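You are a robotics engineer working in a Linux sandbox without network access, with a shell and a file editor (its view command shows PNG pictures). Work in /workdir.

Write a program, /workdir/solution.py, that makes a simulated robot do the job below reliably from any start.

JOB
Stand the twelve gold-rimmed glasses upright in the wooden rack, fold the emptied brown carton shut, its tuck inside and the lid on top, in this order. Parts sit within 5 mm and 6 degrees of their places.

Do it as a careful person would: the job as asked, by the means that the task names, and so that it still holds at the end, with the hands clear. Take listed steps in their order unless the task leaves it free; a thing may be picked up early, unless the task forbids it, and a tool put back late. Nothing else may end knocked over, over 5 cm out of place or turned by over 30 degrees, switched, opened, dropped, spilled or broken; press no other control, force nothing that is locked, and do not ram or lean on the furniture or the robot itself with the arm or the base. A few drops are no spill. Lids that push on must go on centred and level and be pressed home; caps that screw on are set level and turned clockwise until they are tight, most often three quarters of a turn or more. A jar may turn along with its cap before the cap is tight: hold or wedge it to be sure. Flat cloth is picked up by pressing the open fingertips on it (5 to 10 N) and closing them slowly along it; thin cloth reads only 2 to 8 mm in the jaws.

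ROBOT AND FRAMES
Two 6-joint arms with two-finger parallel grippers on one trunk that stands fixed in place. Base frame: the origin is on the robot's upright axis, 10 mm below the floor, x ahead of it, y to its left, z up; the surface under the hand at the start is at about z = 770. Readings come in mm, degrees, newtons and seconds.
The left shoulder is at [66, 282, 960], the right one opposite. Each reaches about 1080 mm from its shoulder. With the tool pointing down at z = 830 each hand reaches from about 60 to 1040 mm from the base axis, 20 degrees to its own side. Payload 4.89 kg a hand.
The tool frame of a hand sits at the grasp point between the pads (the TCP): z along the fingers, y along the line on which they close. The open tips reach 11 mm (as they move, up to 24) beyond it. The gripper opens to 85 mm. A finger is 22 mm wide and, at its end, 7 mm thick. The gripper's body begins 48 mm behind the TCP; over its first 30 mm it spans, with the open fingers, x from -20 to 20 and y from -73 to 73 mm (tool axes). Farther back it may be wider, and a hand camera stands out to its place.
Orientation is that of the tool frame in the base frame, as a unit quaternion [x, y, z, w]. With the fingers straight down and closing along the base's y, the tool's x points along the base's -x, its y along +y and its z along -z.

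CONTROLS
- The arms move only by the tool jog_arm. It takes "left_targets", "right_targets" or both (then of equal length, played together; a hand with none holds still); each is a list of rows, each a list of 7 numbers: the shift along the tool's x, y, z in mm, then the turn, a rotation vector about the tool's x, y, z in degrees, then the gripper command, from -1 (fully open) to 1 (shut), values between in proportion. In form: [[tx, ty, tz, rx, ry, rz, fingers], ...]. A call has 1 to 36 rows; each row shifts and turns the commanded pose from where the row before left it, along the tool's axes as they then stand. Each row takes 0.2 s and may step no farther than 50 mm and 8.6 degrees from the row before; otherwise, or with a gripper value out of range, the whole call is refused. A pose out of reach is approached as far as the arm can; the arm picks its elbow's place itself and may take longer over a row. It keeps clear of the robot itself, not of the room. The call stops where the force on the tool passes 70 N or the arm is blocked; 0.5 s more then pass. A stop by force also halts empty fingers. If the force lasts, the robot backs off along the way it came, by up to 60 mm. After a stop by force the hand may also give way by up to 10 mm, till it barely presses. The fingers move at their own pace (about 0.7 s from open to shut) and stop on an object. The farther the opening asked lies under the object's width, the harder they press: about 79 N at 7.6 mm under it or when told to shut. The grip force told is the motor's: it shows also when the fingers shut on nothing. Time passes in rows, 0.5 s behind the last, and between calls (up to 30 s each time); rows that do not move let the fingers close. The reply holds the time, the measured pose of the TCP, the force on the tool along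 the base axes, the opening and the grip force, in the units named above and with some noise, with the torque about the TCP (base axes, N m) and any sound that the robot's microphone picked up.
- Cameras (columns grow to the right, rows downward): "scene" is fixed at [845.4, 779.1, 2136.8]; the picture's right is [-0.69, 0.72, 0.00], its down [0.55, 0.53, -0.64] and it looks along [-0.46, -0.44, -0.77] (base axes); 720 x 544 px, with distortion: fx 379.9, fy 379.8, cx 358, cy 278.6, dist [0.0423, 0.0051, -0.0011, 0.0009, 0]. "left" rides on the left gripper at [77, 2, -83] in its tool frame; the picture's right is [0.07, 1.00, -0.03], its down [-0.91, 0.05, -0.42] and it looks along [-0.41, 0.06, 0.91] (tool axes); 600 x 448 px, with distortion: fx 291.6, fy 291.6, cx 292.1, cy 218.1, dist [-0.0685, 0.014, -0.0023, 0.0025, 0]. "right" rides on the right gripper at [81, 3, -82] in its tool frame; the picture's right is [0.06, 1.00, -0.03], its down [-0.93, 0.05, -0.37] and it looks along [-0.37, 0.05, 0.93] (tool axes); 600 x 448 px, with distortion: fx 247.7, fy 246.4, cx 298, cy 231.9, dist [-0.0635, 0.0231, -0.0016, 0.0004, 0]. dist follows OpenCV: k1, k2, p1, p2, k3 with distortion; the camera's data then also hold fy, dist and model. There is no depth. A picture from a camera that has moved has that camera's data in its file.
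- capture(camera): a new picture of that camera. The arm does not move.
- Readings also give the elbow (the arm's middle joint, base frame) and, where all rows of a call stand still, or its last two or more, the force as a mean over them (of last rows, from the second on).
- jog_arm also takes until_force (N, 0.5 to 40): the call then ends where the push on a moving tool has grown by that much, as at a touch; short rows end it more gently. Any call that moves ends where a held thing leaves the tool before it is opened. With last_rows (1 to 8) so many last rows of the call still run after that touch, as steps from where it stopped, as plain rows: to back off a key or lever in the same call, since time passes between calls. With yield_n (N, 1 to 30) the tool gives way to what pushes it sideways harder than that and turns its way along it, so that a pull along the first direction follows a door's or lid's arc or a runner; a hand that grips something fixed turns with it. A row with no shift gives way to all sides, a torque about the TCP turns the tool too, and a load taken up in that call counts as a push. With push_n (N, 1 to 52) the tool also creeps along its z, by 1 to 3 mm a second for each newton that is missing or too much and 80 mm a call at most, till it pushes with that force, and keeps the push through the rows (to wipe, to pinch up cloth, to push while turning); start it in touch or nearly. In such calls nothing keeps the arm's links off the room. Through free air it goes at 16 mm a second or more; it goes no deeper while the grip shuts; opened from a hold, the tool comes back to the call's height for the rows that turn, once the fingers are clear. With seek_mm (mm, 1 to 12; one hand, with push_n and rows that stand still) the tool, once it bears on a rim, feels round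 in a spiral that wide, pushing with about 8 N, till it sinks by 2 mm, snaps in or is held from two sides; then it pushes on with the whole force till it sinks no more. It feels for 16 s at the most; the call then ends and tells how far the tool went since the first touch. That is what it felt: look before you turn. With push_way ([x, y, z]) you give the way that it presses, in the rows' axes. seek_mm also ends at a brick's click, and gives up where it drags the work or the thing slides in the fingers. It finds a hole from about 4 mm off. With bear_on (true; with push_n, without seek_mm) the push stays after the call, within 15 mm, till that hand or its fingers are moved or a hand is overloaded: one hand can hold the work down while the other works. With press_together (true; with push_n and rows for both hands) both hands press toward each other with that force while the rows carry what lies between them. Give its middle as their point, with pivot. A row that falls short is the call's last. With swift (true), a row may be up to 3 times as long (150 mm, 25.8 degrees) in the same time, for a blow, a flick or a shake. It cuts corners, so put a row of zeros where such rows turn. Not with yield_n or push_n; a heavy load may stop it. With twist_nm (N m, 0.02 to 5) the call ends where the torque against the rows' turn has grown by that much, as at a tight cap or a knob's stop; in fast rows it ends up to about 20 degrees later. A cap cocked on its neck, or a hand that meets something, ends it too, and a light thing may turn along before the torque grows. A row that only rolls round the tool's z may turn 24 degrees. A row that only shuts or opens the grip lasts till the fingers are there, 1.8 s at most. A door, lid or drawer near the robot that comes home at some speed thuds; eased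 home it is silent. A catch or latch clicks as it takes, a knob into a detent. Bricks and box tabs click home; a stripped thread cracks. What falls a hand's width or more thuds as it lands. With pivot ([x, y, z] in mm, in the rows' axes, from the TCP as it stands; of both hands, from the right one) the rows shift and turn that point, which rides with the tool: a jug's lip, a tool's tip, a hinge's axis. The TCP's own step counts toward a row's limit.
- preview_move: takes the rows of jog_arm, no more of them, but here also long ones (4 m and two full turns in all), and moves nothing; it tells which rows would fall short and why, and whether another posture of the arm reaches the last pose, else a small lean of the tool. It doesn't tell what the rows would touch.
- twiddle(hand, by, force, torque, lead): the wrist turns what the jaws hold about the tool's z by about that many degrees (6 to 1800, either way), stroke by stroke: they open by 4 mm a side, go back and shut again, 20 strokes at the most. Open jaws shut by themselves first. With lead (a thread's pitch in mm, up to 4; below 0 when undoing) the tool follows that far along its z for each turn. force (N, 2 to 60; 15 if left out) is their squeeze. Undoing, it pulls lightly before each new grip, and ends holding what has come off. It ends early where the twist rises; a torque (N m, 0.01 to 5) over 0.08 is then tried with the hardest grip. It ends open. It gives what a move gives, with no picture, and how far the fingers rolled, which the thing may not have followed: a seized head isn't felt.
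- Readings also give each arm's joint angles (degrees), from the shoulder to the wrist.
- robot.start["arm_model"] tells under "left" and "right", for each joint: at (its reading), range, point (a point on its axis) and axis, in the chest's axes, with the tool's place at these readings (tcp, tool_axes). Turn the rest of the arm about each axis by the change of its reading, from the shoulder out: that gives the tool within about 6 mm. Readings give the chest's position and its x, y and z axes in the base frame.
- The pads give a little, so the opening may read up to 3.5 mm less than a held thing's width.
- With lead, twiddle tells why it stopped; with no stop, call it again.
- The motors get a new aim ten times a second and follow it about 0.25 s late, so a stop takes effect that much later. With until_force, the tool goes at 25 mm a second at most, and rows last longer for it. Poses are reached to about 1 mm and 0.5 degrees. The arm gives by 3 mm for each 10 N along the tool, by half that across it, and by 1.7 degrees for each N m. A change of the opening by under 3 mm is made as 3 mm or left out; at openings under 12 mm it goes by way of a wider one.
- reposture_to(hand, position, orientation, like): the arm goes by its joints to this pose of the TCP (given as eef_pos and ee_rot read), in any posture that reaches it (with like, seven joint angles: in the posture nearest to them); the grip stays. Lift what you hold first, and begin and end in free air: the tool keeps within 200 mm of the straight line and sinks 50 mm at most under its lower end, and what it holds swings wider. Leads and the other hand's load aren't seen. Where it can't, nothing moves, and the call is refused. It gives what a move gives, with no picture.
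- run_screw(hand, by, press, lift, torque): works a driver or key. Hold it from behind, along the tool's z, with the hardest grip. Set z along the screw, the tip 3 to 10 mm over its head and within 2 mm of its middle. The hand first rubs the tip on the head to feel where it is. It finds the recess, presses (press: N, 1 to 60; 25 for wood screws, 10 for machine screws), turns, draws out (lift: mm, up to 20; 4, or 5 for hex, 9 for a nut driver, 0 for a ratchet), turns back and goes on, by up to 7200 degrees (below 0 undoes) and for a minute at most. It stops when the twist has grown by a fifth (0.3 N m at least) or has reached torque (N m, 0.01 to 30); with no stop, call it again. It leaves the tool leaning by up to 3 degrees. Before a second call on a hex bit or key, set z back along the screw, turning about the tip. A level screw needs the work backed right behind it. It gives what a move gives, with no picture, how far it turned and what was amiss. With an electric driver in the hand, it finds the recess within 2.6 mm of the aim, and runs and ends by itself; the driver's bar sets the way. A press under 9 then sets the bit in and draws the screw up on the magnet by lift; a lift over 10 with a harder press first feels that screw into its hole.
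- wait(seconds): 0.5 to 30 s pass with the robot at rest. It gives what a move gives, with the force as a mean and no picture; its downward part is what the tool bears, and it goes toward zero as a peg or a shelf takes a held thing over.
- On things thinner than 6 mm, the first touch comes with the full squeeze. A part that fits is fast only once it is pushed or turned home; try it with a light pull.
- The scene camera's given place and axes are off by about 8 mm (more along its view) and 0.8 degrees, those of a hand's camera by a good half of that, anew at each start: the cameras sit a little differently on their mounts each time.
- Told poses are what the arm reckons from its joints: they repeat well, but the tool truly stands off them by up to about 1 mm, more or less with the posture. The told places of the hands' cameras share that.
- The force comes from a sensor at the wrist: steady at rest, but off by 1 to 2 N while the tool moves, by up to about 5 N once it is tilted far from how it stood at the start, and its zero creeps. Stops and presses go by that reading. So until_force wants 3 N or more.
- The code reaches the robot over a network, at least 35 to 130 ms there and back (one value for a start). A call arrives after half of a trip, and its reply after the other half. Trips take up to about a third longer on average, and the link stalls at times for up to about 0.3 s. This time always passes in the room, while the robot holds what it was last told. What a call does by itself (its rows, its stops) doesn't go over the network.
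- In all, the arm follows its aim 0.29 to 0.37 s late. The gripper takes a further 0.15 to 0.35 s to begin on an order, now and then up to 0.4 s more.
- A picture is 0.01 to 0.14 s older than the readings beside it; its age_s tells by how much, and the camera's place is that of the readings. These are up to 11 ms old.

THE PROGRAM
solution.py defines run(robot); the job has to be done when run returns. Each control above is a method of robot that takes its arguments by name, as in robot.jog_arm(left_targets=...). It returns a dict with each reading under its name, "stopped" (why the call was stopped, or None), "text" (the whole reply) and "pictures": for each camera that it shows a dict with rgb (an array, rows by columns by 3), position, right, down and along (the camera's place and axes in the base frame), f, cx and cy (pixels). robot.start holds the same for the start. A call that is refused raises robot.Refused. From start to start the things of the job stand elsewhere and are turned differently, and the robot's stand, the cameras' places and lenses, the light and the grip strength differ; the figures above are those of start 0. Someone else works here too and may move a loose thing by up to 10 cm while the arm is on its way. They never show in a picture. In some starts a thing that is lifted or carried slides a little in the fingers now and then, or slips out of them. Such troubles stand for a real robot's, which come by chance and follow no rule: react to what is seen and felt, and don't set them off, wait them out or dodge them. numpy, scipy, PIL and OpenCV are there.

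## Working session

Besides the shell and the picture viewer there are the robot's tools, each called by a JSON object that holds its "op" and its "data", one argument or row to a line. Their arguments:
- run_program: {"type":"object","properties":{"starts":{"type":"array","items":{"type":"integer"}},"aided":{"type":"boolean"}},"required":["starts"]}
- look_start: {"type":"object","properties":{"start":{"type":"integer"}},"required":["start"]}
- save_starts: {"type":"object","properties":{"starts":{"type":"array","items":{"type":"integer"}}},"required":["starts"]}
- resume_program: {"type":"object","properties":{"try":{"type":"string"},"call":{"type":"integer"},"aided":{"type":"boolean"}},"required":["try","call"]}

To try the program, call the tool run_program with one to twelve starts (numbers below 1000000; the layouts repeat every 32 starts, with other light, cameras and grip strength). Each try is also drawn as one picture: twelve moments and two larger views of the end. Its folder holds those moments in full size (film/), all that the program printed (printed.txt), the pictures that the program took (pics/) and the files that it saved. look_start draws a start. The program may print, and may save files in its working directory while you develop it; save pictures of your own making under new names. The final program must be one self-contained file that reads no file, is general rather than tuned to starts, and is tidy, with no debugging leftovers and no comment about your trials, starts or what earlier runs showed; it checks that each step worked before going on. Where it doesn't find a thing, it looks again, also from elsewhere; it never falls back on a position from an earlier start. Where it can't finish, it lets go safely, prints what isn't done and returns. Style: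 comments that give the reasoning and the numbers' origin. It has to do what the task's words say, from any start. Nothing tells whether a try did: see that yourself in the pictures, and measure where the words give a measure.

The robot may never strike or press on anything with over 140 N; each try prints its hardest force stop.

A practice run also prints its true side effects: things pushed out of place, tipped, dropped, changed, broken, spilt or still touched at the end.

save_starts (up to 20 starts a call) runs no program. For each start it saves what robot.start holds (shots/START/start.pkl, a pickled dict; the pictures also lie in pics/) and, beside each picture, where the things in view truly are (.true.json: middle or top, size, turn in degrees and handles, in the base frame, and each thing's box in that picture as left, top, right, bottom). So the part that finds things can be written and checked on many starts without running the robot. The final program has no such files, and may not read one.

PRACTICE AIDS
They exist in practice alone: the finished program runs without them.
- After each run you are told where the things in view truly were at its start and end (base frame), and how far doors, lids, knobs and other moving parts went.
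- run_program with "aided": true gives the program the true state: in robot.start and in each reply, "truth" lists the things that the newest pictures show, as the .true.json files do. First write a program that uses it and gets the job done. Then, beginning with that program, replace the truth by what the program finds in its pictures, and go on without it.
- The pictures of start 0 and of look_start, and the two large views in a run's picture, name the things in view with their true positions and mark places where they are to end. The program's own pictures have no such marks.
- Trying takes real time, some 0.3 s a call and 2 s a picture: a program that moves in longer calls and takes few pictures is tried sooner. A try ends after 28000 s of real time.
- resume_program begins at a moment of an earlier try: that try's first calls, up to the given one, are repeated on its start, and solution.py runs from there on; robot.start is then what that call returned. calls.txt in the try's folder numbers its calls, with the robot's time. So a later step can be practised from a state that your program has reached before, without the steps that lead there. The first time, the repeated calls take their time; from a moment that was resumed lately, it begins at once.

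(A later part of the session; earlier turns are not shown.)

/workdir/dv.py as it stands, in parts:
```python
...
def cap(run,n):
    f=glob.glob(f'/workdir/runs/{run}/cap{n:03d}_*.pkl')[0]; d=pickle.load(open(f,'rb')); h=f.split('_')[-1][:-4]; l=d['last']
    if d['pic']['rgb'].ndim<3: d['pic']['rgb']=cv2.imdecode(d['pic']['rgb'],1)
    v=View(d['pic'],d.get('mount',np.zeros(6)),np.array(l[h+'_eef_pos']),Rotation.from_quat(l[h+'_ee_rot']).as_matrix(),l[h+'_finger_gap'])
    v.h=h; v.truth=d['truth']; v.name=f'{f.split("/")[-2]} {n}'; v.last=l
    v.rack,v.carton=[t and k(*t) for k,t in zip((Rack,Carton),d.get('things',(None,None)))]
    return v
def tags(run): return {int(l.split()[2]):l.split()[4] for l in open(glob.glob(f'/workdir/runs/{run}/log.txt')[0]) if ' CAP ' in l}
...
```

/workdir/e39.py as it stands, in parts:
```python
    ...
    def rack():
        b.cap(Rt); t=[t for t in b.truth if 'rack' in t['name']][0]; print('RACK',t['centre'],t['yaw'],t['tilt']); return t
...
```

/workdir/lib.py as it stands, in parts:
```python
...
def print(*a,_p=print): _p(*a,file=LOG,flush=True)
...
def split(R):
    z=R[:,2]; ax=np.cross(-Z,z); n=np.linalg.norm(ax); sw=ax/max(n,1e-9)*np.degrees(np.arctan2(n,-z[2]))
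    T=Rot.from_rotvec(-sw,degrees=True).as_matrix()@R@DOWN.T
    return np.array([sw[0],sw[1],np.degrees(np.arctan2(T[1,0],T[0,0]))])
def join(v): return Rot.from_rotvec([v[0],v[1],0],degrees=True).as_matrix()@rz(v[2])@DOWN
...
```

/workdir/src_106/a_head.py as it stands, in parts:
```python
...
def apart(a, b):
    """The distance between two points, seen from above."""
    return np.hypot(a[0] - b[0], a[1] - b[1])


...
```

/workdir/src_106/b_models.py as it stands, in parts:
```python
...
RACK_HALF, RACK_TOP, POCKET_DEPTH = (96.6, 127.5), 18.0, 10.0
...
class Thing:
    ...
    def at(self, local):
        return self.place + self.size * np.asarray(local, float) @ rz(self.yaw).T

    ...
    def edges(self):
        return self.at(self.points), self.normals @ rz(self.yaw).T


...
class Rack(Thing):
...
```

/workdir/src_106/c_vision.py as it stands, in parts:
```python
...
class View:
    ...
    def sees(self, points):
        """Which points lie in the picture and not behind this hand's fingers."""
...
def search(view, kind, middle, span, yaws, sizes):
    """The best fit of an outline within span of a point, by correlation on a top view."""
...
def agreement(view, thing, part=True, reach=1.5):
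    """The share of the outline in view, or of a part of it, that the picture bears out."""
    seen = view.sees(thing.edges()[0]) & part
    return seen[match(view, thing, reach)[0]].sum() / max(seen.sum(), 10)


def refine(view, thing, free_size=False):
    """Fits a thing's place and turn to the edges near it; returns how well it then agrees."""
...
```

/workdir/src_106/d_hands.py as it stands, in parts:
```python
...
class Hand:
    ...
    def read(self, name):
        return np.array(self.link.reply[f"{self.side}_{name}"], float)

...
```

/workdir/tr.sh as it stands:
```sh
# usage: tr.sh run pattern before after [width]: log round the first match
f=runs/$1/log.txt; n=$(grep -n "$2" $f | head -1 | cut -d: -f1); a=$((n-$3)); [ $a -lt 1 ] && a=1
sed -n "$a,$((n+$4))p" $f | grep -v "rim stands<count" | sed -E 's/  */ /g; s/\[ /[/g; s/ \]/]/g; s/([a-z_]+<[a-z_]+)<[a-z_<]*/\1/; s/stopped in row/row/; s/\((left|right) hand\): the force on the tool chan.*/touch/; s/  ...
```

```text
truly, parts that move: kitchen scale tare button slides from 0 (shut) to 2 (open) mm: -0 at the start, -0 to -0 on the way, -0 at the end; brown carton lid turns from 0 (shut) to 100 (open) degrees: 60 at the start, -0 to 60.6 on the way, -0 at the end; brown carton slotted tuck turns from 0 (shut) to 80 (open) degrees: 40 at the start, -0.8 to 40.2 on the way, 0.3 at the end; brown carton top flap turns from 0 (shut) to 100 (open) degrees: 87.1 at the start, -0 to 91.2 on the way, -0 at the end; brown carton front wall turns from 0 (shut) to 90 (open) degrees: 90 at the start, 90 to 90 on the way, 90 at the end; brown carton back wall turns from 0 (shut) to 90 (open) degrees: 40.2 at the start, 40.2 to 42.2 on the way, 42.2 at the end
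Done.

start 156: the program ran to its end; ended at 6568 s after 2812 calls; force stops 0; side effects: none; picture: runs/107_start156/film.png
truly, at the start (base frame, mm): wooden glass rack middle [687.0, -115.0, 776.0], turned -80.0 degrees; gold-rimmed shot glass middle [836.0, 233.0, 800.0], turned -82.0 degrees; gold-rimmed shot glass middle [842.0, 184.0, 800.0], turned -82.0 degrees; gold-rimmed shot glass middle [849.0, 136.0, 800.0], turned -82.0 degrees; gold-rimmed shot glass middle [855.0, 87.0, 800.0], turned -82.0 degrees; gold-rimmed shot glass middle [785.0, 226.0, 800.0], turned -82.0 degrees; gold-rimmed shot glass middle [792.0, 178.0, 800.0], turned -82.0 degrees; gold-rimmed shot glass middle [798.0, 129.0, 800.0], turned -82.0 degrees; gold-rimmed shot glass middle [805.0, 80.0, 800.0], turned -82.0 degrees; gold-rimmed shot glass middle [735.0, 220.0, 800.0], turned -82.0 degrees; gold-rimmed shot glass middle [742.0, 171.0, 800.0], turned -82.0 degrees; gold-rimmed shot glass middle [748.0, 122.0, 800.0], turned -82.0 degrees; gold-rimmed shot glass middle [755.0, 73.0, 800.0], turned -82.0 degrees; brown carton middle [795.0, 153.0, 799.0], turned -82.0 degrees; brown carton slotted tuck middle [612.0, 129.0, 779.0], turned to 40.0 degrees (shut 0.0, open 80.0); brown carton top flap middle [631.0, 131.0, 771.0], turned to 87.0 degrees (shut 0.0, open 100.0)
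truly, at the end (base frame, mm): wooden glass rack middle [601.0, -87.0, 776.0], turned 12.0 degrees; gold-rimmed shot glass middle [668.0, -118.0, 804.0], turned -18.0 degrees; gold-rimmed shot glass middle [899.0, -434.0, 788.0], turned 86.0 degrees; gold-rimmed shot glass middle [573.0, -289.0, 798.0], turned 175.0 degrees; gold-rimmed shot glass middle [693.0, -60.0, 802.0], turned 148.0 degrees; gold-rimmed shot glass middle [366.0, -606.0, 788.0], turned -168.0 degrees; gold-rimmed shot glass middle [1.0, -526.0, 28.0], turned 64.0 degrees; gold-rimmed shot glass middle [674.0, -10.0, 806.0], turned 153.0 degrees; gold-rimmed shot glass middle [621.0, -141.0, 805.0], turned 4.0 degrees; gold-rimmed shot glass middle [521.0, -99.0, 802.0], turned 50.0 degrees; gold-rimmed shot glass middle [617.0, -22.0, 806.0], turned 170.0 degrees; gold-rimmed shot glass middle [561.0, -137.0, 805.0], turned 122.0 degrees; gold-rimmed shot glass middle [553.0, -27.0, 802.0], turned 179.0 degrees; brown carton middle [638.0, 131.0, 799.0], turned -78.0 degrees; brown carton slotted tuck middle [469.0, 94.0, 809.0], turned to 4.0 degrees (shut 0.0, open 80.0); brown carton top flap middle [482.0, 97.0, 786.0], turned to 50.7 degrees (shut 0.0, open 100.0)
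truly, parts that move: brown carton slotted tuck turns from 0 (shut) to 80 (open) degrees: 40 at the start, -0 to 40.1 on the way, 4 at the end; brown carton top flap turns from 0 (shut) to 100 (open) degrees: 87 at the start, -0 to 92.4 on the way, 50.7 at the end; brown carton lid turns from 0 (shut) to 100 (open) degrees: 60 at the start, -0 to 60.4 on the way, -0 at the end; brown carton front wall turns from 0 (shut) to 90 (open) degrees: 90 at the start, 90 to 90 on the way, 90 at the end; kitchen scale tare button slides from 0 (shut) to 2 (open) mm: -0 at the start, -0 to -0 on the way, -0 at the end; brown carton back wall turns from 0 (shut) to 90 (open) degrees: 40.1 at the start, -0 to 41.7 on the way, -0 at the end
Trouble: stopped in row 6 (left hand): the held thing left the tool; the commanded pose is now the measured one
Trouble: stopped in row 17 (right hand): the held thing left the tool; the commanded pose is now the measured one
Trouble: a glass was not found
Trouble: a glass was not found
Trouble: a glass was not found
Trouble: a glass was not found
Trouble: a glass was not found
Trouble: a glass was not found
Trouble: a glass was not found
Not done: 11 of the glasses are not in the rack; the carton is not shut

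start 159: the program ran to its end; ended at 939 s after 391 calls; force stops 0; side effects: none; picture: runs/107_start159/film.png
truly, at the start (base frame, mm): wooden glass rack middle [679.0, -31.0, 765.0], turned -88.0 degrees; gold-rimmed shot glass middle [770.0, 324.0, 791.0], turned -101.0 degrees; gold-rimmed shot glass middle [760.0, 271.0, 791.0], turned -101.0 degrees; gold-rimmed shot glass middle [750.0, 218.0, 791.0], turned -101.0 degrees; gold-rimmed shot glass middle [740.0, 165.0, 791.0], turned -101.0 degrees; gold-rimmed shot glass middle [716.0, 334.0, 791.0], turned -101.0 degrees; gold-rimmed shot glass middle [706.0, 281.0, 791.0], turned -101.0 degrees; gold-rimmed shot glass middle [696.0, 228.0, 791.0], turned -101.0 degrees; gold-rimmed shot glass middle [686.0, 175.0, 791.0], turned -101.0 degrees; gold-rimmed shot glass middle [661.0, 344.0, 791.0], turned -101.0 degrees; gold-rimmed shot glass middle [651.0, 291.0, 791.0], turned -101.0 degrees; gold-rimmed shot glass middle [641.0, 238.0, 791.0], turned -101.0 degrees; gold-rimmed shot glass middle [631.0, 185.0, 791.0], turned -101.0 degrees; brown carton middle [701.0, 255.0, 790.0], turned -101.0 degrees; spare carton top flap middle [811.0, 548.0, 826.0], turned to -0.0 degrees (shut 0.0, open 100.0); kitchen scale middle [600.0, 565.0, 764.0], turned -99.0 degrees
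truly, at the end (base frame, mm): wooden glass rack middle [534.0, 190.0, 839.0], turned -1.0 degrees; gold-rimmed shot glass middle [437.0, 255.0, 871.0], turned -14.0 degrees; gold-rimmed shot glass middle [630.0, 124.0, 872.0], turned 138.0 degrees; gold-rimmed shot glass middle [566.0, 190.0, 871.0], turned -9.0 degrees; gold-rimmed shot glass middle [632.0, 188.0, 872.0], turned 139.0 degrees; gold-rimmed shot glass middle [501.0, 191.0, 871.0], turned 143.0 degrees; gold-rimmed shot glass middle [565.0, 123.0, 871.0], turned -13.0 degrees; gold-rimmed shot glass middle [633.0, 254.0, 872.0], turned 140.0 degrees; gold-rimmed shot glass middle [436.0, 191.0, 871.0], turned -14.0 degrees; gold-rimmed shot glass middle [501.0, 124.0, 871.0], turned -13.0 degrees; gold-rimmed shot glass middle [568.0, 255.0, 871.0], turned 139.0 degrees; gold-rimmed shot glass middle [436.0, 126.0, 871.0], turned -13.0 degrees; gold-rimmed shot glass middle [502.0, 256.0, 871.0], turned 146.0 degrees; brown carton middle [559.0, 232.0, 790.0], turned -91.0 degrees; brown carton top flap middle [500.0, 233.0, 827.0], turned to -0.0 degrees (shut 0.0, open 100.0); brown carton lid middle [578.0, 232.0, 829.0], turned to -0.0 degrees (shut 0.0, open 100.0)
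truly, parts that move: spare carton top flap turns from 0 (shut) to 100 (open) degrees: -0 at the start, -0 to -0 on the way, -0 at the end; brown carton lid turns from 0 (shut) to 100 (open) degrees: 60 at the start, -0 to 60.6 on the way, -0 at the end; brown carton slotted tuck turns from 0 (shut) to 80 (open) degrees: 40 at the start, -1.5 to 40.2 on the way, 0.8 at the end; brown carton top flap turns from 0 (shut) to 100 (open) degrees: 87.1 at the start, -0 to 91.1 on the way, -0 at the end; brown carton back wall turns from 0 (shut) to 90 (open) degrees: 40.2 at the start, 40.2 to 42.3 on the way, 42.3 at the end; brown carton front wall turns from 0 (shut) to 90 (open) degrees: 90 at the start, 90 to 90 on the way, 90 at the end
Done.
```

View /workdir/runs/107_start156/film.png

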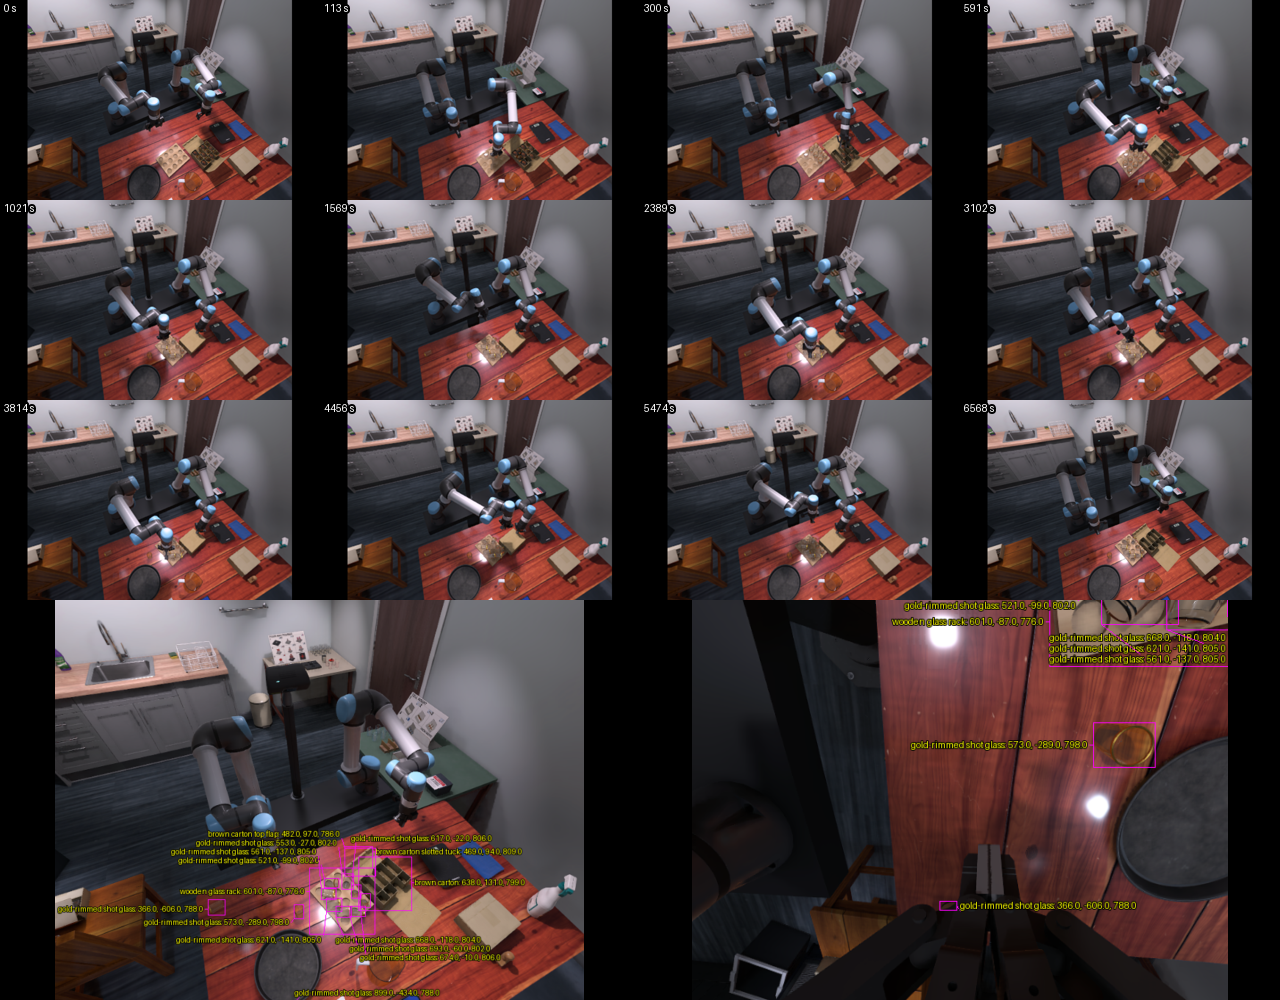

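```bash
cd /workdir && ls runs/107_start156 runs/107_start156/film; ls runs/107_start156/pics | wc -l; head -5 runs/107_start156/calls.txt | cut -c1-300; grep -n -i "stop\|left the" runs/107_start156/calls.txt | cut -c1-250 | head
```

```text
runs/107_start156:
calls.txt
film
film.png
pics
printed.txt
solution.py

runs/107_start156/film:
00_0s.png
01_113s.png
02_300s.png
03_591s.png
04_1021s.png
05_1569s.png
06_2389s.png
07_3102s.png
08_3814s.png
09_4456s.png
10_5474s.png
11_6568s.png
2326
1 3.3 s jog_arm
2 5.2 s jog_arm
3 5.2 s capture
4 9.9 s jog_arm
5 13.2 s jog_arm
```

```bash
cd /workdir && cmp solution.py runs/107_start156/solution.py && echo same; sed -n 385,425p runs/107_start156/calls.txt | tr '\n' ';'; echo; ls runs/107_start156/pics | grep png | sed -n 85,110p | tr '\n' ' '; cat runs/107_start156/printed.txt | head -5; grep -l "rack.*left the tool\|weigh_down.*left the tool" runs/*/log.txt 2>/dev/null | head -20
```

```text
same
385 888.2 s jog_arm;386 891.5 s jog_arm;387 891.5 s capture;388 894.9 s jog_arm;389 894.9 s capture;390 898.2 s jog_arm;391 898.3 s capture;392 900.8 s jog_arm;393 900.9 s capture;394 908.3 s jog_arm;395 908.4 s capture;396 911.3 s jog_arm;397 911.4 s capture;398 914.7 s jog_arm;399 914.8 s capture;400 917.7 s jog_arm;401 917.7 s capture;402 927.5 s jog_arm;403 927.6 s capture;404 930.9 s jog_arm;405 931.0 s capture;406 934.2 s jog_arm;407 934.3 s capture;408 936.8 s jog_arm;409 936.9 s capture;410 944.4 s jog_arm;411 944.5 s capture;412 947.4 s jog_arm;413 947.5 s capture;414 950.8 s jog_arm;415 950.8 s capture;416 953.7 s jog_arm;417 953.8 s capture;418 963.8 s jog_arm;419 963.8 s capture;420 967.1 s jog_arm;421 967.2 s capture;422 970.5 s jog_arm;423 970.6 s capture;424 973.1 s jog_arm;425 973.2 s capture;
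1131_right.png 1133_right.png 1135_right.png 1137_right.png 1139_right.png 1141_right.png 1143_right.png 1145_right.png 1147_right.png 1149_right.png 114_left.png 1152_right.png 1158_right.png 1160_right.png 1162_right.png 1164_right.png 1166_right.png 1168_right.png 116_left.png 1170_right.png 1172_right.png 1174_right.png 1176_right.png 1178_right.png 1180_right.png 1182_right.png Trouble: stopped in row 6 (left hand): the held thing left the tool; the commanded pose is now the measured one
Trouble: stopped in row 17 (right hand): the held thing left the tool; the commanded pose is now the measured one
Trouble: a glass was not found
Trouble: a glass was not found
Trouble: a glass was not found
runs/061_start32/log.txt
runs/070_start50/log.txt
runs/081_start50/log.txt
runs/081_start59/log.txt
runs/084_start70/log.txt
runs/096_start125/log.txt
runs/096_start99/log.txt
```

```bash
cd /workdir && grep -H "left the tool" runs/*/log.txt | grep -v TROUBLE | cut -c1-210 | head -40; ls -d runs/* | wc -l; grep -l "== weigh_down" runs/*/log.txt | wc -l
```

```text
runs/008_start0/log.txt:go l t 45.1 [837.5  76.8 883. ] e [0. 0. 0.] [0. 0. 0.] F [0.1, 0.8, -0.4] gap 31.2 0.0 stopped in row 3 (left hand): the held thing left the tool; the commanded pose is now the measured
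runs/008_start0/log.txt:go l t 63.8 [843.7 179.4 885.8] e [0. 0. 0.] [0. 0. 0.] F [-0.1, 0.7, -0.2] gap 31.2 0.2 stopped in row 4 (left hand): the held thing left the tool; the commanded pose is now the measure
runs/008_start0/log.txt:go l t 82.9 [788.5 131.  886.6] e [0. 0. 0.] [0. 0. 0.] F [0.1, 0.6, -0.5] gap 31.2 0.0 stopped in row 4 (left hand): the held thing left the tool; the commanded pose is now the measured
runs/008_start0/log.txt:go l t 101.7 [793.9 233.5 884.5] e [0. 0. 0.] [0. 0. 0.] F [-0.2, 1.0, -0.6] gap 31.2 0.0 stopped in row 3 (left hand): the held thing left the tool; the commanded pose is now the measur
runs/009_start0/log.txt:go l t 109.2 [793.6 233.9 865.3] e [0. 0. 0.] [0. 0. 0.] F [0.4, 0.8, -0.1] gap 23.2 0.0 stopped in row 3 (left hand): the held thing left the tool; the commanded pose is now the measure
runs/009_start0/log.txt:go l t 127.1 [734.5  83.6 864.4] e [0. 0. 0.] [0. 0. 0.] F [0.1, 1.1, -0.2] gap 31.2 0.0 stopped in row 3 (left hand): the held thing left the tool; the commanded pose is now the measure
runs/009_start0/log.txt:go l t 146.3 [737.3 183.8 865.6] e [0. 0. 0.] [0. 0. 0.] F [0.0, 0.5, -0.1] gap 31.9 0.1 stopped in row 3 (left hand): the held thing left the tool; the commanded pose is now the measure
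runs/009_start0/log.txt:go l t 166.0 [794.1 233.5 863.2] e [0. 0. 0.] [0. 0. 0.] F [0.6, 0.6, -0.9] gap 31.9 0.1 stopped in row 3 (left hand): the held thing left the tool; the commanded pose is now the measure
runs/012_start22/log.txt:go l t 24.7 [847.8 100.4 847.4] e [0. 0. 0.] [0. 0. 0.] F [-0.8, 0.8, 1.1] gap 30.4 0.1 stopped in row 2 (left hand): the held thing left the tool; the commanded pose is now the measure
runs/014_start0/log.txt:go l t 481.2 [779.6  68.4 874. ] e [0. 0. 0.] [0. 0. 0.] F [1.0, 0.7, -0.9] gap 33.8 0.0 stopped in row 3 (left hand): the held thing left the tool; the commanded pose is now the measure
runs/018_start0/log.txt:go l t 467.1 [835.9  76.3 919.4] e [0. 0. 0.] [0. 0. 0.] F [1.4, 1.3, -1.5] gap 33.4 0.1 stopped in row 5 (left hand): the held thing left the tool; the commanded pose is now the measure
runs/061_start32/log.txt:c143  l t304 arrive<hand_over<rack_upturned<unpack [561.7 100.1 930.9] e [122.3  44.4  32.7] F [ 0.7 -0.5  0.5] gap 34.4 stopped in row 21 (left hand): the held thing left the tool; the
runs/070_start50/log.txt:c203  l t471 arrive<hand_over<rack_upturned<unpack [829.3 245.6 908.9] e [389.4 190.5  23.2] F [-1.  -0.2  0.2] gap 30.4 stopped in row 7 (left hand): the held thing left the tool; the 
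runs/074_start22/log.txt:c249  l t544 grip<release<make_room [844.1 203.6 888.4] e [165.4  56.6  55.2] F [-0.5  0.8  0.9] gap 31.7 stopped in row 6 (left hand): the held thing left the tool; the commanded pose 
runs/081_start50/log.txt:c359  r t866 arrive<set_rack<weigh_down<work [ 736.9 -124.2  882. ] e [ 130.1 -243.1   -0.5] F [-1.3 -0.6 -0.3] gap 0.0 stopped in row 18 (right hand): the held thing left the tool; the
runs/081_start59/log.txt:c271  l t594 arrive<hand_over<turn_into_rack<rack_upturned<unpack<work [671.9 114.5 887.4] e [147.   61.4  27.9] F [ 0.6 -0.2 -0.8] gap 32.8 stopped in row 6 (left hand): the held thing
runs/084_start70/log.txt:c265  l t596 feel<make_room<rack_upturned<unpack<work [809.4 296.4 914. ] e [173.3  38.8   0.8] F [-2.7 -1.7  1.1] gap 35.7 stopped in row 11 (left hand): the held thing left the tool; 
runs/096_start125/log.txt:c238  l t519 feel<make_room<rack_upturned<unpack<work [867.2 100.1 904.2] e [174.1 -82.8 -15.9] F [2.4 2.8 0.2] gap 36.4 stopped in row 6 (left hand): the held thing left the tool; the
runs/096_start99/log.txt:c213  l t459 arrive<hand_over<turn_into_rack<rack_upturned<unpack<work [756.5 175.9 913.2] e [276.5 116.1  56. ] F [-0.1 -1.9  0. ] gap 37.5 stopped in row 7 (left hand): the held thing
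runs/097_start125/log.txt:c273  l t584 look_at<look_round<look_for_one<recover [ 749.5  108.8 1007. ] e [-41.7  30.2   0.3] F [1.1 0.2 1.1] gap 0.0 stopped in row 12 (left hand): the held thing left the tool; t
174
30
```

```bash
cd /workdir && sed -n 335,385p runs/107_start156/calls.txt | tr '\n' ';'; echo; ./tr.sh 081_start50 "c359 " 8 14 200; cat dv.py; cat src/h_job.py | grep -n "def weigh_down" -A 10
```

```text
335 732.1 s jog_arm;336 732.2 s capture;337 734.0 s jog_arm;338 735.8 s jog_arm;339 743.7 s jog_arm;340 751.6 s jog_arm;341 759.5 s jog_arm;342 761.4 s jog_arm;343 763.5 s jog_arm;344 767.2 s jog_arm;345 771.9 s jog_arm;346 779.8 s jog_arm;347 787.6 s jog_arm;348 795.5 s jog_arm;349 797.4 s jog_arm;350 799.9 s jog_arm;351 800.0 s capture;352 802.1 s jog_arm;353 802.2 s capture;354 803.4 s jog_arm;355 804.2 s jog_arm;356 806.3 s jog_arm;357 812.0 s jog_arm;358 817.5 s jog_arm;359 819.2 s jog_arm;360 821.1 s jog_arm;361 825.2 s jog_arm;362 825.3 s capture;363 826.5 s jog_arm;364 827.3 s jog_arm;365 829.4 s jog_arm;366 835.1 s jog_arm;367 840.6 s jog_arm;368 842.3 s jog_arm;369 844.1 s jog_arm;370 848.2 s jog_arm;371 848.3 s capture;372 849.3 s jog_arm;373 852.5 s jog_arm;374 855.2 s jog_arm;375 857.0 s jog_arm;376 864.9 s jog_arm;377 868.8 s jog_arm;378 870.3 s jog_arm;379 871.7 s jog_arm;380 877.6 s jog_arm;381 880.5 s jog_arm;382 880.6 s capture;383 883.4 s jog_arm;384 883.5 s capture;385 888.2 s jog_arm;
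c352 r t849 grip<release [667.5 -276.2 815.4] e [-0.7 -0.1 0.2] F [-1.3 -0.8 -0.1] gap 0.0 
c353 r t853 look<approach [755.3 -123.2 897.3] e [-0.3 1. -0.2] F [-1.9 -0.7 -0.2] gap 44.0 
c354 CAP 67 right look<approach C[630,159,789]-90/0 stuck=-1.9 clid=-0.0
 fit rack[755.6 -124.5 756.5] 26.1 1.007 q0.55 seen0.90
c355 r t854 feel<take_rack [755.8 -124.8 867.2] e [0.2 -0.3 0.6] F [-1.6 -0.5 -0.3] gap 44.0 
c356 r t858 feel<take_rack [755.8 -124.4 801.6] e [0.2 0.1 -0.] F [-1.6 -0.6 0.] gap 44.0 
c357 r t860 feel<take_rack [755.6 -124.7 786.8] e [-0. -0.2 7.2] F [-1.5 -0.3 -0.2] gap 44.0 row 10 touch
c358 r t862 grip<take_rack [755.8 -125. 789.] e [0.2 -0.3 0.2] F [-3.1 -0.4 1.3] gap 23.7 
c359 r t866 arrive<set_rack [736.9 -124.2 882.] e [130.1 -243.1 -0.5] F [-1.3 -0.6 -0.3] gap 0.0 row 18 (right hand): the held thing left the tool; the commanded pose is now th thud 
== recover () after call 359
c360 r t868 grip<release [736.9 -124.4 882.2] e [0. -0.2 0.2] F [-1.4 -0.7 -0.3] gap 44.8 
c361 r t873 free<free_hands [419.8 -320.1 1000.1] e [-0.2 -0.1 0.1] F [-1.7 -0.3 -0.7] gap 44.8 
c362 r t876 look<locate [739.5 -123.5 1006.6] e [0.3 0.1 -0.2] F [-2. -0.5 -0.8] gap 44.8 
c363 CAP 68 right look<locate C[630,159,789]-90/0 stuck=-1.9 clid=-0.0
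 fit rack[756.9 -125.4 756.5] 26.9 1.007 q0.57 seen0.97
c364 r t879 look<locate [748. -139.4 1006.2] e [-0.1 -0.2 -0.6] F [-2.2 -0.3 -0.5] gap 44.8 
c365 CAP 69 right look<locate C[630,159,789]-90/0 stuck=-1.9 clid=-0.0
 fit rack[757. -125.3 756.5] 26.9 1.007 q0.60 seen0.98
import glob,pickle,time,sys,json,os
for f in sorted(glob.glob('/workdir/src/[a-c]_*.py')): exec(open(f).read())
np.set_printoptions(precision=2,suppress=True,linewidth=200)
def cap(run,n):
    f=glob.glob(f'/workdir/runs/{run}/cap{n:03d}_*.pkl')[0]; d=pickle.load(open(f,'rb')); h=f.split('_')[-1][:-4]; l=d['last']
    if d['pic']['rgb'].ndim<3: d['pic']['rgb']=cv2.imdecode(d['pic']['rgb'],1)
    v=View(d['pic'],d.get('mount',np.zeros(6)),np.array(l[h+'_eef_pos']),Rotation.from_quat(l[h+'_ee_rot']).as_matrix(),l[h+'_finger_gap'])
    v.h=h; v.truth=d['truth']; v.name=f'{f.split("/")[-2]} {n}'; v.last=l
    v.rack,v.carton=[t and k(*t) for k,t in zip((Rack,Carton),d.get('things',(None,None)))]
    return v
def tags(run): return {int(l.split()[2]):l.split()[4] for l in open(glob.glob(f'/workdir/runs/{run}/log.txt')[0]) if ' CAP ' in l}
def draw(v,pts=(),crop=None,img=None):
    im=cv2.resize(v.picture['rgb'][:,:,::-1] if img is None else img,None,fx=2,fy=2,interpolation=cv2.INTER_CUBIC)
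    for P in pts:
        for p in v.project(np.atleast_2d(P)): cv2.circle(im,tuple(np.round((p*2+.5)*4).astype(int)),5,(255,255,0),-1,cv2.LINE_AA,2)
    if crop is not None:
        c=v.project(np.array(crop[0]))*2; im=cv2.getRectSubPix(im,(crop[1]*2,crop[1]*2),tuple(np.clip(c,0,[1199,895])))
    cv2.putText(im,v.name,(5,20),0,.6,(0,255,255),2)
    return im
def gray(a,lo,hi): return cv2.cvtColor(np.uint8(np.clip((a-lo)/(hi-lo),0,1)*255),cv2.COLOR_GRAY2BGR)
def sheet(ims,cols=3,s=.5,out='a'):
    ims=[cv2.resize(i,None,fx=s,fy=s,interpolation=cv2.INTER_AREA) for i in ims]
    H=max(i.shape[0] for i in ims);W=max(i.shape[1] for i in ims); rows=(len(ims)+cols-1)//cols
    M=np.zeros((H*rows,W*cols,3),np.uint8)
    for k,i in enumerate(ims): M[k//cols*H:k//cols*H+i.shape[0],k%cols*W:k%cols*W+i.shape[1]]=i
    cv2.imwrite(f'/workdir/v/{out}.png',M)
if __name__=='__main__' and sys.argv[0].endswith('dv.py'):
    ims=[]
    for a in sys.argv[3:]:
        if a.isdigit(): ims.append(draw(cap(run,int(a))))
        else: run=a
    sheet(ims,int(sys.argv[2]),float(sys.argv[1])/2)
156:    def weigh_down(self):
157-        """Stands the rack on the lid. It turns 80 mm nearer, clear of the jug, and comes in from the side."""
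158-        hand, carton, goal = self.right, self.scene.carton, self.rack_on_lid()
159-        self.take_rack()
160-        hand.by(12 * Z, step=3).rise(goal.place[2] + hand.load.point[2] + 22, step=8)
161-        hand.by(80 * rz(carton.yaw) @ -X, step=10).to(hand.place, rz(goal.yaw) @ DOWN, swing=4)
162-        hand.to(carton.at(carton.local(hand.place) * [1, 0, 1] + carton.local(goal.place) * Y), step=10)
163-        self.set_rack(goal)
164-        self.weighted = True
165-
166-    def leave_lid(self):
```

```bash
cd /workdir && tail -48 runs/107_start149/calls.txt | tr '\n' ';'; echo; ls runs/107_start149/pics | grep png | tail -18 | tr '\n' ' '; python3 - <<'EOF'
import glob,cv2,numpy as np
fs=sorted(glob.glob('/workdir/runs/107_start149/pics/*.png'))[-12:]
ims=[]
for f in fs:
    im=cv2.imread(f); cv2.putText(im,f.split('/')[-1],(5,20),0,.6,(0,255,255),2); ims.append(cv2.resize(im,(480,358),interpolation=cv2.INTER_AREA))
cv2.imwrite('/workdir/v/a.png',np.vstack([np.hstack(ims[i:i+4]) for i in (0,4,8)]))
EOF
```

```text
423 970.9 s jog_arm;424 977.4 s jog_arm;425 977.4 s capture;426 978.3 s jog_arm;427 979.2 s jog_arm;428 981.2 s jog_arm;429 987.8 s jog_arm;430 992.4 s jog_arm;431 992.4 s capture;432 993.4 s jog_arm;433 996.8 s jog_arm;434 997.7 s jog_arm;435 999.9 s jog_arm;436 1001.2 s jog_arm;437 1002.9 s jog_arm;438 1002.9 s capture;439 1008.7 s jog_arm;440 1013.4 s jog_arm;441 1018.6 s jog_arm;442 1018.7 s capture;443 1021.5 s jog_arm;444 1021.5 s capture;445 1023.2 s jog_arm;446 1023.2 s capture;447 1025.3 s jog_arm;448 1025.3 s capture;449 1026.9 s jog_arm;450 1027.0 s capture;451 1033.8 s jog_arm;452 1035.5 s jog_arm;453 1036.5 s jog_arm;454 1038.2 s jog_arm;455 1039.3 s jog_arm;456 1044.5 s jog_arm;457 1044.6 s capture;458 1047.4 s jog_arm;459 1047.4 s capture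;460 1054.2 s jog_arm;461 1059.6 s jog_arm;462 1059.7 s capture;463 1062.5 s jog_arm;464 1062.5 s capture;465 1069.5 s jog_arm;466 1070.9 s jog_arm;467 1071.0 s capture;468 1072.7 s jog_arm;469 1072.7 s capture;470 1074.2 s jog_arm;
450_right.png 463_right.png 469_right.png 476_right.png 480_right.png 486_right.png 493_right.png 497_right.png 499_right.png 501_right.png 503_right.png 505_right.png 513_right.png 515_right.png 518_right.png 520_right.png 523_left.png 525_left.png 
```

View /workdir/v/a.png

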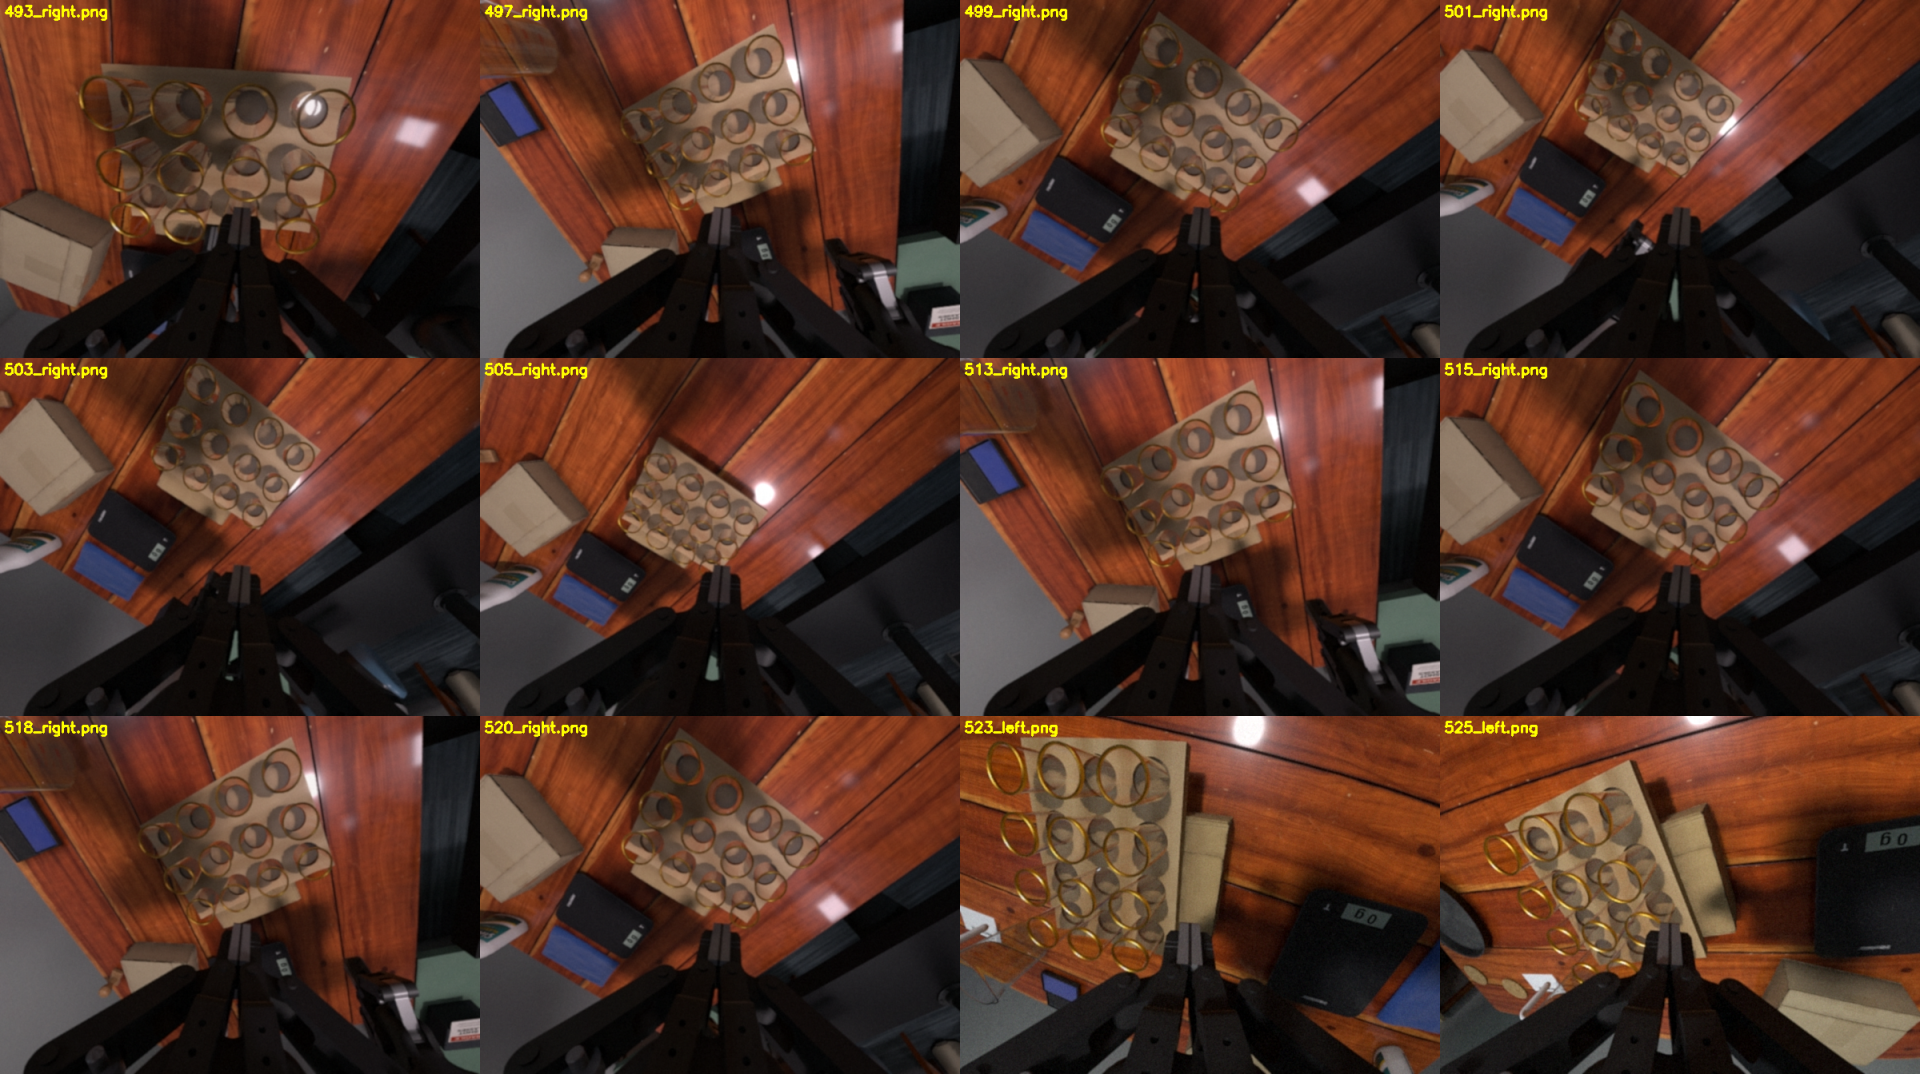

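```bash
cd /workdir && python3 - <<'EOF'
import glob,re,numpy as np,collections
Q=collections.defaultdict(list)
for f in sorted(glob.glob('runs/0[89]*/log.txt')+glob.glob('runs/10*/log.txt')):
    tag=''
    for l in open(f):
        if ' CAP ' in l: tag=l.split()[3][0]+' '+'<'.join([t for t in l.split()[4].split('<') if t not in('look','look_at')][:2])
        m=re.search(r'fit rack.* q([\d.]+) seen([\d.]+)',l)
        if m: Q[tag].append((float(m[1]),f.split('/')[1]))
for k,v in Q.items():
    q=np.array([a for a,_ in v]); print(k,len(q),np.percentile(q,[0,2,10,50]).round(2),sorted(v)[:4])
EOF
cat runs/107_start149/pics/499_right.json | head -c 900
```

```text
l discover<survey 36 [0.89 0.89 0.9  0.94] [(0.89, '084_start81'), (0.89, '096_start116'), (0.9, '081_start40'), (0.9, '081_start59')]
r survey<find 358 [0.67 0.9  0.94 0.97] [(0.67, '084_start73'), (0.87, '084_start81'), (0.88, '084_start81'), (0.89, '084_start81')]
l approach<stand_in_rack 215 [0.7  0.72 0.75 0.85] [(0.7, '084_start75'), (0.7, '096_start116'), (0.71, '105_start111'), (0.72, '084_start75')]
l stand_in_rack<rack_upright 214 [0.71 0.72 0.75 0.86] [(0.71, '096_start116'), (0.72, '084_start70'), (0.72, '084_start75'), (0.72, '096_start116')]
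r approach<stand_in_rack 252 [0.39 0.43 0.48 0.55] [(0.39, '084_start66'), (0.4, '081_start59'), (0.41, '096_start114'), (0.41, '105_start107')]
r stand_in_rack<turn_into_rack 195 [0.43 0.48 0.5  0.56] [(0.43, '106_start113'), (0.46, '084_start79'), (0.47, '096_start114'), (0.48, '081_start50')]
r locate<count_racked 208 [0.41 0.43 0.48 0.58] [(0.41, '105_start111'), (0.42, '096_start116'), (0.43, '084_start66'), (0.43, '096_start114')]
r approach<take_rack 98 [0.42 0.46 0.5  0.56] [(0.42, '105_start107'), (0.46, '081_start50'), (0.46, '105_start107'), (0.47, '105_start107')]
r locate<approach 7 [0.38 0.39 0.45 0.64] [(0.38, '084_start66'), (0.5, '084_start66'), (0.61, '105_start107'), (0.64, '084_start79')]
r stand_in_rack<rack_loose 57 [0.39 0.41 0.43 0.48] [(0.39, '105_start111'), (0.41, '084_start66'), (0.41, '096_start120'), (0.42, '081_start59')]
l stand_in_rack<rack_loose 1 [0.76 0.76 0.76 0.76] [(0.76, '101_start108')]
{"position": [640.4, 82.7, 1163.8], "right": [-0.7269, -0.6835, -0.0658], "down": [-0.6457, 0.6475, 0.4049], "along": [-0.234, 0.3369, -0.9121], "f": 247.2, "cx": 298.3, "cy": 215.2, "fy": 247.5, "dist": [-0.0292, 0.0046, 0.0002, -0.001, 0], "model": "radial", "age_s": 0.095}
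```

```bash
cd /workdir && cat > t50.py <<'EOF'
exec(open('/workdir/dv.py').read().split("if __name__")[0])
import random
random.seed(1)
R={k:[] for k in 'true pitch away cartontrue cartonaway shutaway'.split()}
items=[]
for d in sorted(glob.glob('runs/084_*')+glob.glob('runs/096_*')+glob.glob('runs/105_*')):
    run=d.split('/')[1]
    items+=[(run,n,t) for n,t in tags(run).items() if 'count_racked' in t or 'take_rack' in t or 'rack_loose' in t and 'stand_in' in t]
random.shuffle(items)
for run,n,t in items[:90]:
    try: v=cap(run,n)
    except Exception as e: continue
    if not v.rack: continue
    r=v.rack
    f=search(v,Rack,r.place,300,r.yaw+np.arange(-10,11,2),[r.size]); R['true'].append(refine(v,f))
    for s in (X,-X,Y,-Y):
        g=Rack(f.at(61.8*s),f.yaw,f.size); R['pitch'].append(refine(v,g))
    for s in (X,-X,Y,-Y):
        for kind,key in ((Rack,'away'),(Carton,'cartonaway'),(ShutCarton,'shutaway')):
            g=search(v,kind,f.at(330*s),170,r.yaw+np.arange(-44,45,8),[r.size]); q=refine(v,g)
            if v.sees(g.edges()[0]).mean()>.4 and apart(g.place,f.place)>230 and (kind is Rack or apart(g.place,v.carton.place)>200): R[key].append(q)
for k,q in R.items(): print(k,len(q),np.percentile(q,[0,5,50,95,100]))
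EOF
timeout 550 python3 t50.py
```

```text
true 90 [0.38 0.43 0.54 0.95 0.99]
pitch 360 [0.   0.29 0.39 0.63 0.74]
away 89 [0.   0.   0.19 0.31 0.42]Traceback (most recent call last):
  File "/workdir/t50.py", line 22, in <module>
    for k,q in R.items(): print(k,len(q),np.percentile(q,[0,5,50,95,100]))
                                         ~~~~~~~~~~~~~^^^^^^^^^^^^^^^^^^^
    return _quantile_unchecked(
        a, q, axis, out, overwrite_input, method, keepdims, weights)
    return _ureduce(a,
                    func=_quantile_ureduce_func,
    ...<5 lines>...
                    overwrite_input=overwrite_input,
                    method=method)
    r = func(a, **kwargs)
    result = _quantile(arr,
                       quantiles=q,
    ...<2 lines>...
                       out=out,
                       weights=wgt)
    slices_having_nans = np.isnan(arr[-1, ...])
                                  ~~~^^^^^^^^^
IndexError: index -1 is out of bounds for axis 0 with size 0
```

```bash
cd /workdir && cat > t50.py <<'EOF'
exec(open('/workdir/dv.py').read().split("if __name__")[0])
import random
random.seed(1)
R={k:[] for k in 'true pitch away'.split()}
EDGE=np.any(np.abs(Rack.points[:,:2])>np.array(RACK_HALF)-.1,1); print(EDGE.sum(),len(EDGE))
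items=[]
for d in sorted(glob.glob('runs/084_*')+glob.glob('runs/096_*')+glob.glob('runs/105_*')+glob.glob('runs/081_*')):
    run=d.split('/')[1]
    it=[(run,n,t) for n,t in tags(run).items() if 'count_racked' in t or 'take_rack' in t or 'stand_in' in t]
    items+=it[-12:]
def both(v,g): return refine(v,g),agreement(v,g,EDGE),agreement(v,g,EDGE,2.5)
for run,n,t in items:
    v=cap(run,n); r=v.rack
    if not r: continue
    f=search(v,Rack,r.place,300,r.yaw+np.arange(-4,5,2),[r.size]); R['true'].append(both(v,f))
    if R['true'][-1][1]<.55: print(run,n,t[:40],np.array(R['true'][-1]),round(apart(f.place,r.place)))
    for s in (X,-X,Y,-Y):
        g=Rack(f.at(61.8*s),f.yaw,f.size); R['pitch'].append(both(v,g))
        g=search(v,Rack,f.at(330*s),170,r.yaw+np.arange(-44,45,11),[r.size]); q=both(v,g)
        if v.sees(g.edges()[0]).mean()>.4 and apart(g.place,f.place)>230: R['away'].append(q)
for k,q in R.items(): print(k,len(q)); print(np.percentile(q,[0,2,10,50,90,98,100],axis=0).T)
EOF
timeout 570 python3 t50.py
```

```text
174 414
084_start66 62 look<approach<take_rack<weigh_down<work [0.49 0.54 0.77] 0
084_start66 66 look<approach<stand_in_rack<rack_loose<w [0.44 0.55 0.7 ] 1
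084_start66 67 look<stand_in_rack<rack_loose<work [0.47 0.54 0.74] 0
084_start66 70 look<locate<approach<stand_in_rack<rack_ [0.38 0.53 0.68] 0
084_start66 73 look<stand_in_rack<rack_loose<work [0.41 0.52 0.75] 0
096_start114 76 look<approach<stand_in_rack<rack_loose<w [0.41 0.54 0.71] 1
096_start121 69 look<approach<stand_in_rack<rack_loose<w [0.46 0.53 0.73] 1
096_start121 70 look<stand_in_rack<rack_loose<work [0.45 0.54 0.73] 0
096_start125 42 look<approach<stand_in_rack<turn_into_ra [0.55 0.52 0.61] 0
096_start125 46 look<approach<stand_in_rack<turn_into_ra [0.52 0.52 0.66] 0
096_start125 47 look<stand_in_rack<turn_into_rack<rack_u [0.5  0.53 0.67] 0
105_start107 289 look<approach<take_rack<weigh_down<work [0.42 0.43 0.75] 0
105_start107 292 look<approach<take_rack<weigh_down<work [0.46 0.51 0.79] 0
105_start107 293 look<approach<take_rack<weigh_down<work [0.47 0.44 0.8 ] 0
105_start107 294 look<approach<take_rack<weigh_down<work [0.55 0.5  0.85] 0
105_start107 296 look<approach<stand_in_rack<rack_loose<w [0.45 0.47 0.71] 1
105_start107 297 look<stand_in_rack<rack_loose<work [0.43 0.5  0.66] 1
105_start107 299 look<approach<stand_in_rack<rack_loose<w [0.41 0.5  0.67] 2
105_start107 300 look<stand_in_rack<rack_loose<work [0.43 0.49 0.68] 0
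true 372
[[0.38 0.41 0.45 0.53 0.63 0.8  0.83]
 [0.43 0.52 0.57 0.65 0.75 0.92 1.  ]
 [0.61 0.67 0.73 0.8  0.9  0.97 1.  ]]
pitch 1488
[[0.21 0.28 0.31 0.37 0.46 0.55 0.72]
 [0.09 0.18 0.24 0.35 0.45 0.51 0.63]
 [0.11 0.29 0.34 0.44 0.55 0.61 0.68]]
away 378
[[0.   0.   0.   0.18 0.28 0.33 0.4 ]
 [0.01 0.05 0.12 0.27 0.5  0.62 0.79]
 [0.02 0.09 0.18 0.35 0.57 0.7  0.83]]
```

```bash
cd /workdir && sed -i 's/^def both.*/def both(v,g): return refine(v,g),agreement(v,g,True,2.5),agreement(v,g,True,3.5)/; /if R\[.true.\]\[-1\]/d' t50.py && sed -i 's/^    if not r: continue/    if not r: continue\n    if len(sys.argv)>1: v.pale=np.log(cv2.GaussianBlur(np.exp(v.pale),None,float(sys.argv[1])))/' t50.py && (timeout 570 python3 t50.py > /tmp/a.txt & timeout 570 python3 t50.py 0.9 > /tmp/b.txt; wait; cat /tmp/a.txt /tmp/b.txt)
```

```text
174 414
true 372
[[0.38 0.41 0.45 0.53 0.63 0.8  0.83]
 [0.55 0.58 0.61 0.71 0.84 0.89 0.92]
 [0.64 0.67 0.73 0.85 0.92 0.95 0.97]]
pitch 1488
[[0.21 0.28 0.31 0.37 0.46 0.55 0.72]
 [0.33 0.38 0.42 0.52 0.61 0.65 0.8 ]
 [0.42 0.47 0.53 0.62 0.7  0.74 0.81]]
away 378
[[0.   0.   0.   0.18 0.28 0.33 0.4 ]
 [0.02 0.1  0.16 0.25 0.36 0.45 0.57]
 [0.03 0.13 0.2  0.3  0.42 0.53 0.71]]
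174 414
true 372
[[0.36 0.4  0.44 0.52 0.64 0.79 0.84]
 [0.53 0.55 0.59 0.7  0.83 0.89 0.93]
 [0.61 0.65 0.7  0.83 0.91 0.94 0.96]]
pitch 1488
[[0.21 0.26 0.29 0.35 0.44 0.52 0.7 ]
 [0.29 0.34 0.39 0.48 0.57 0.62 0.79]
 [0.38 0.43 0.48 0.58 0.66 0.7  0.8 ]]
away 391
[[0.   0.   0.   0.13 0.24 0.29 0.35]
 [0.   0.04 0.1  0.19 0.29 0.35 0.43]
 [0.   0.06 0.13 0.22 0.33 0.39 0.51]]
```

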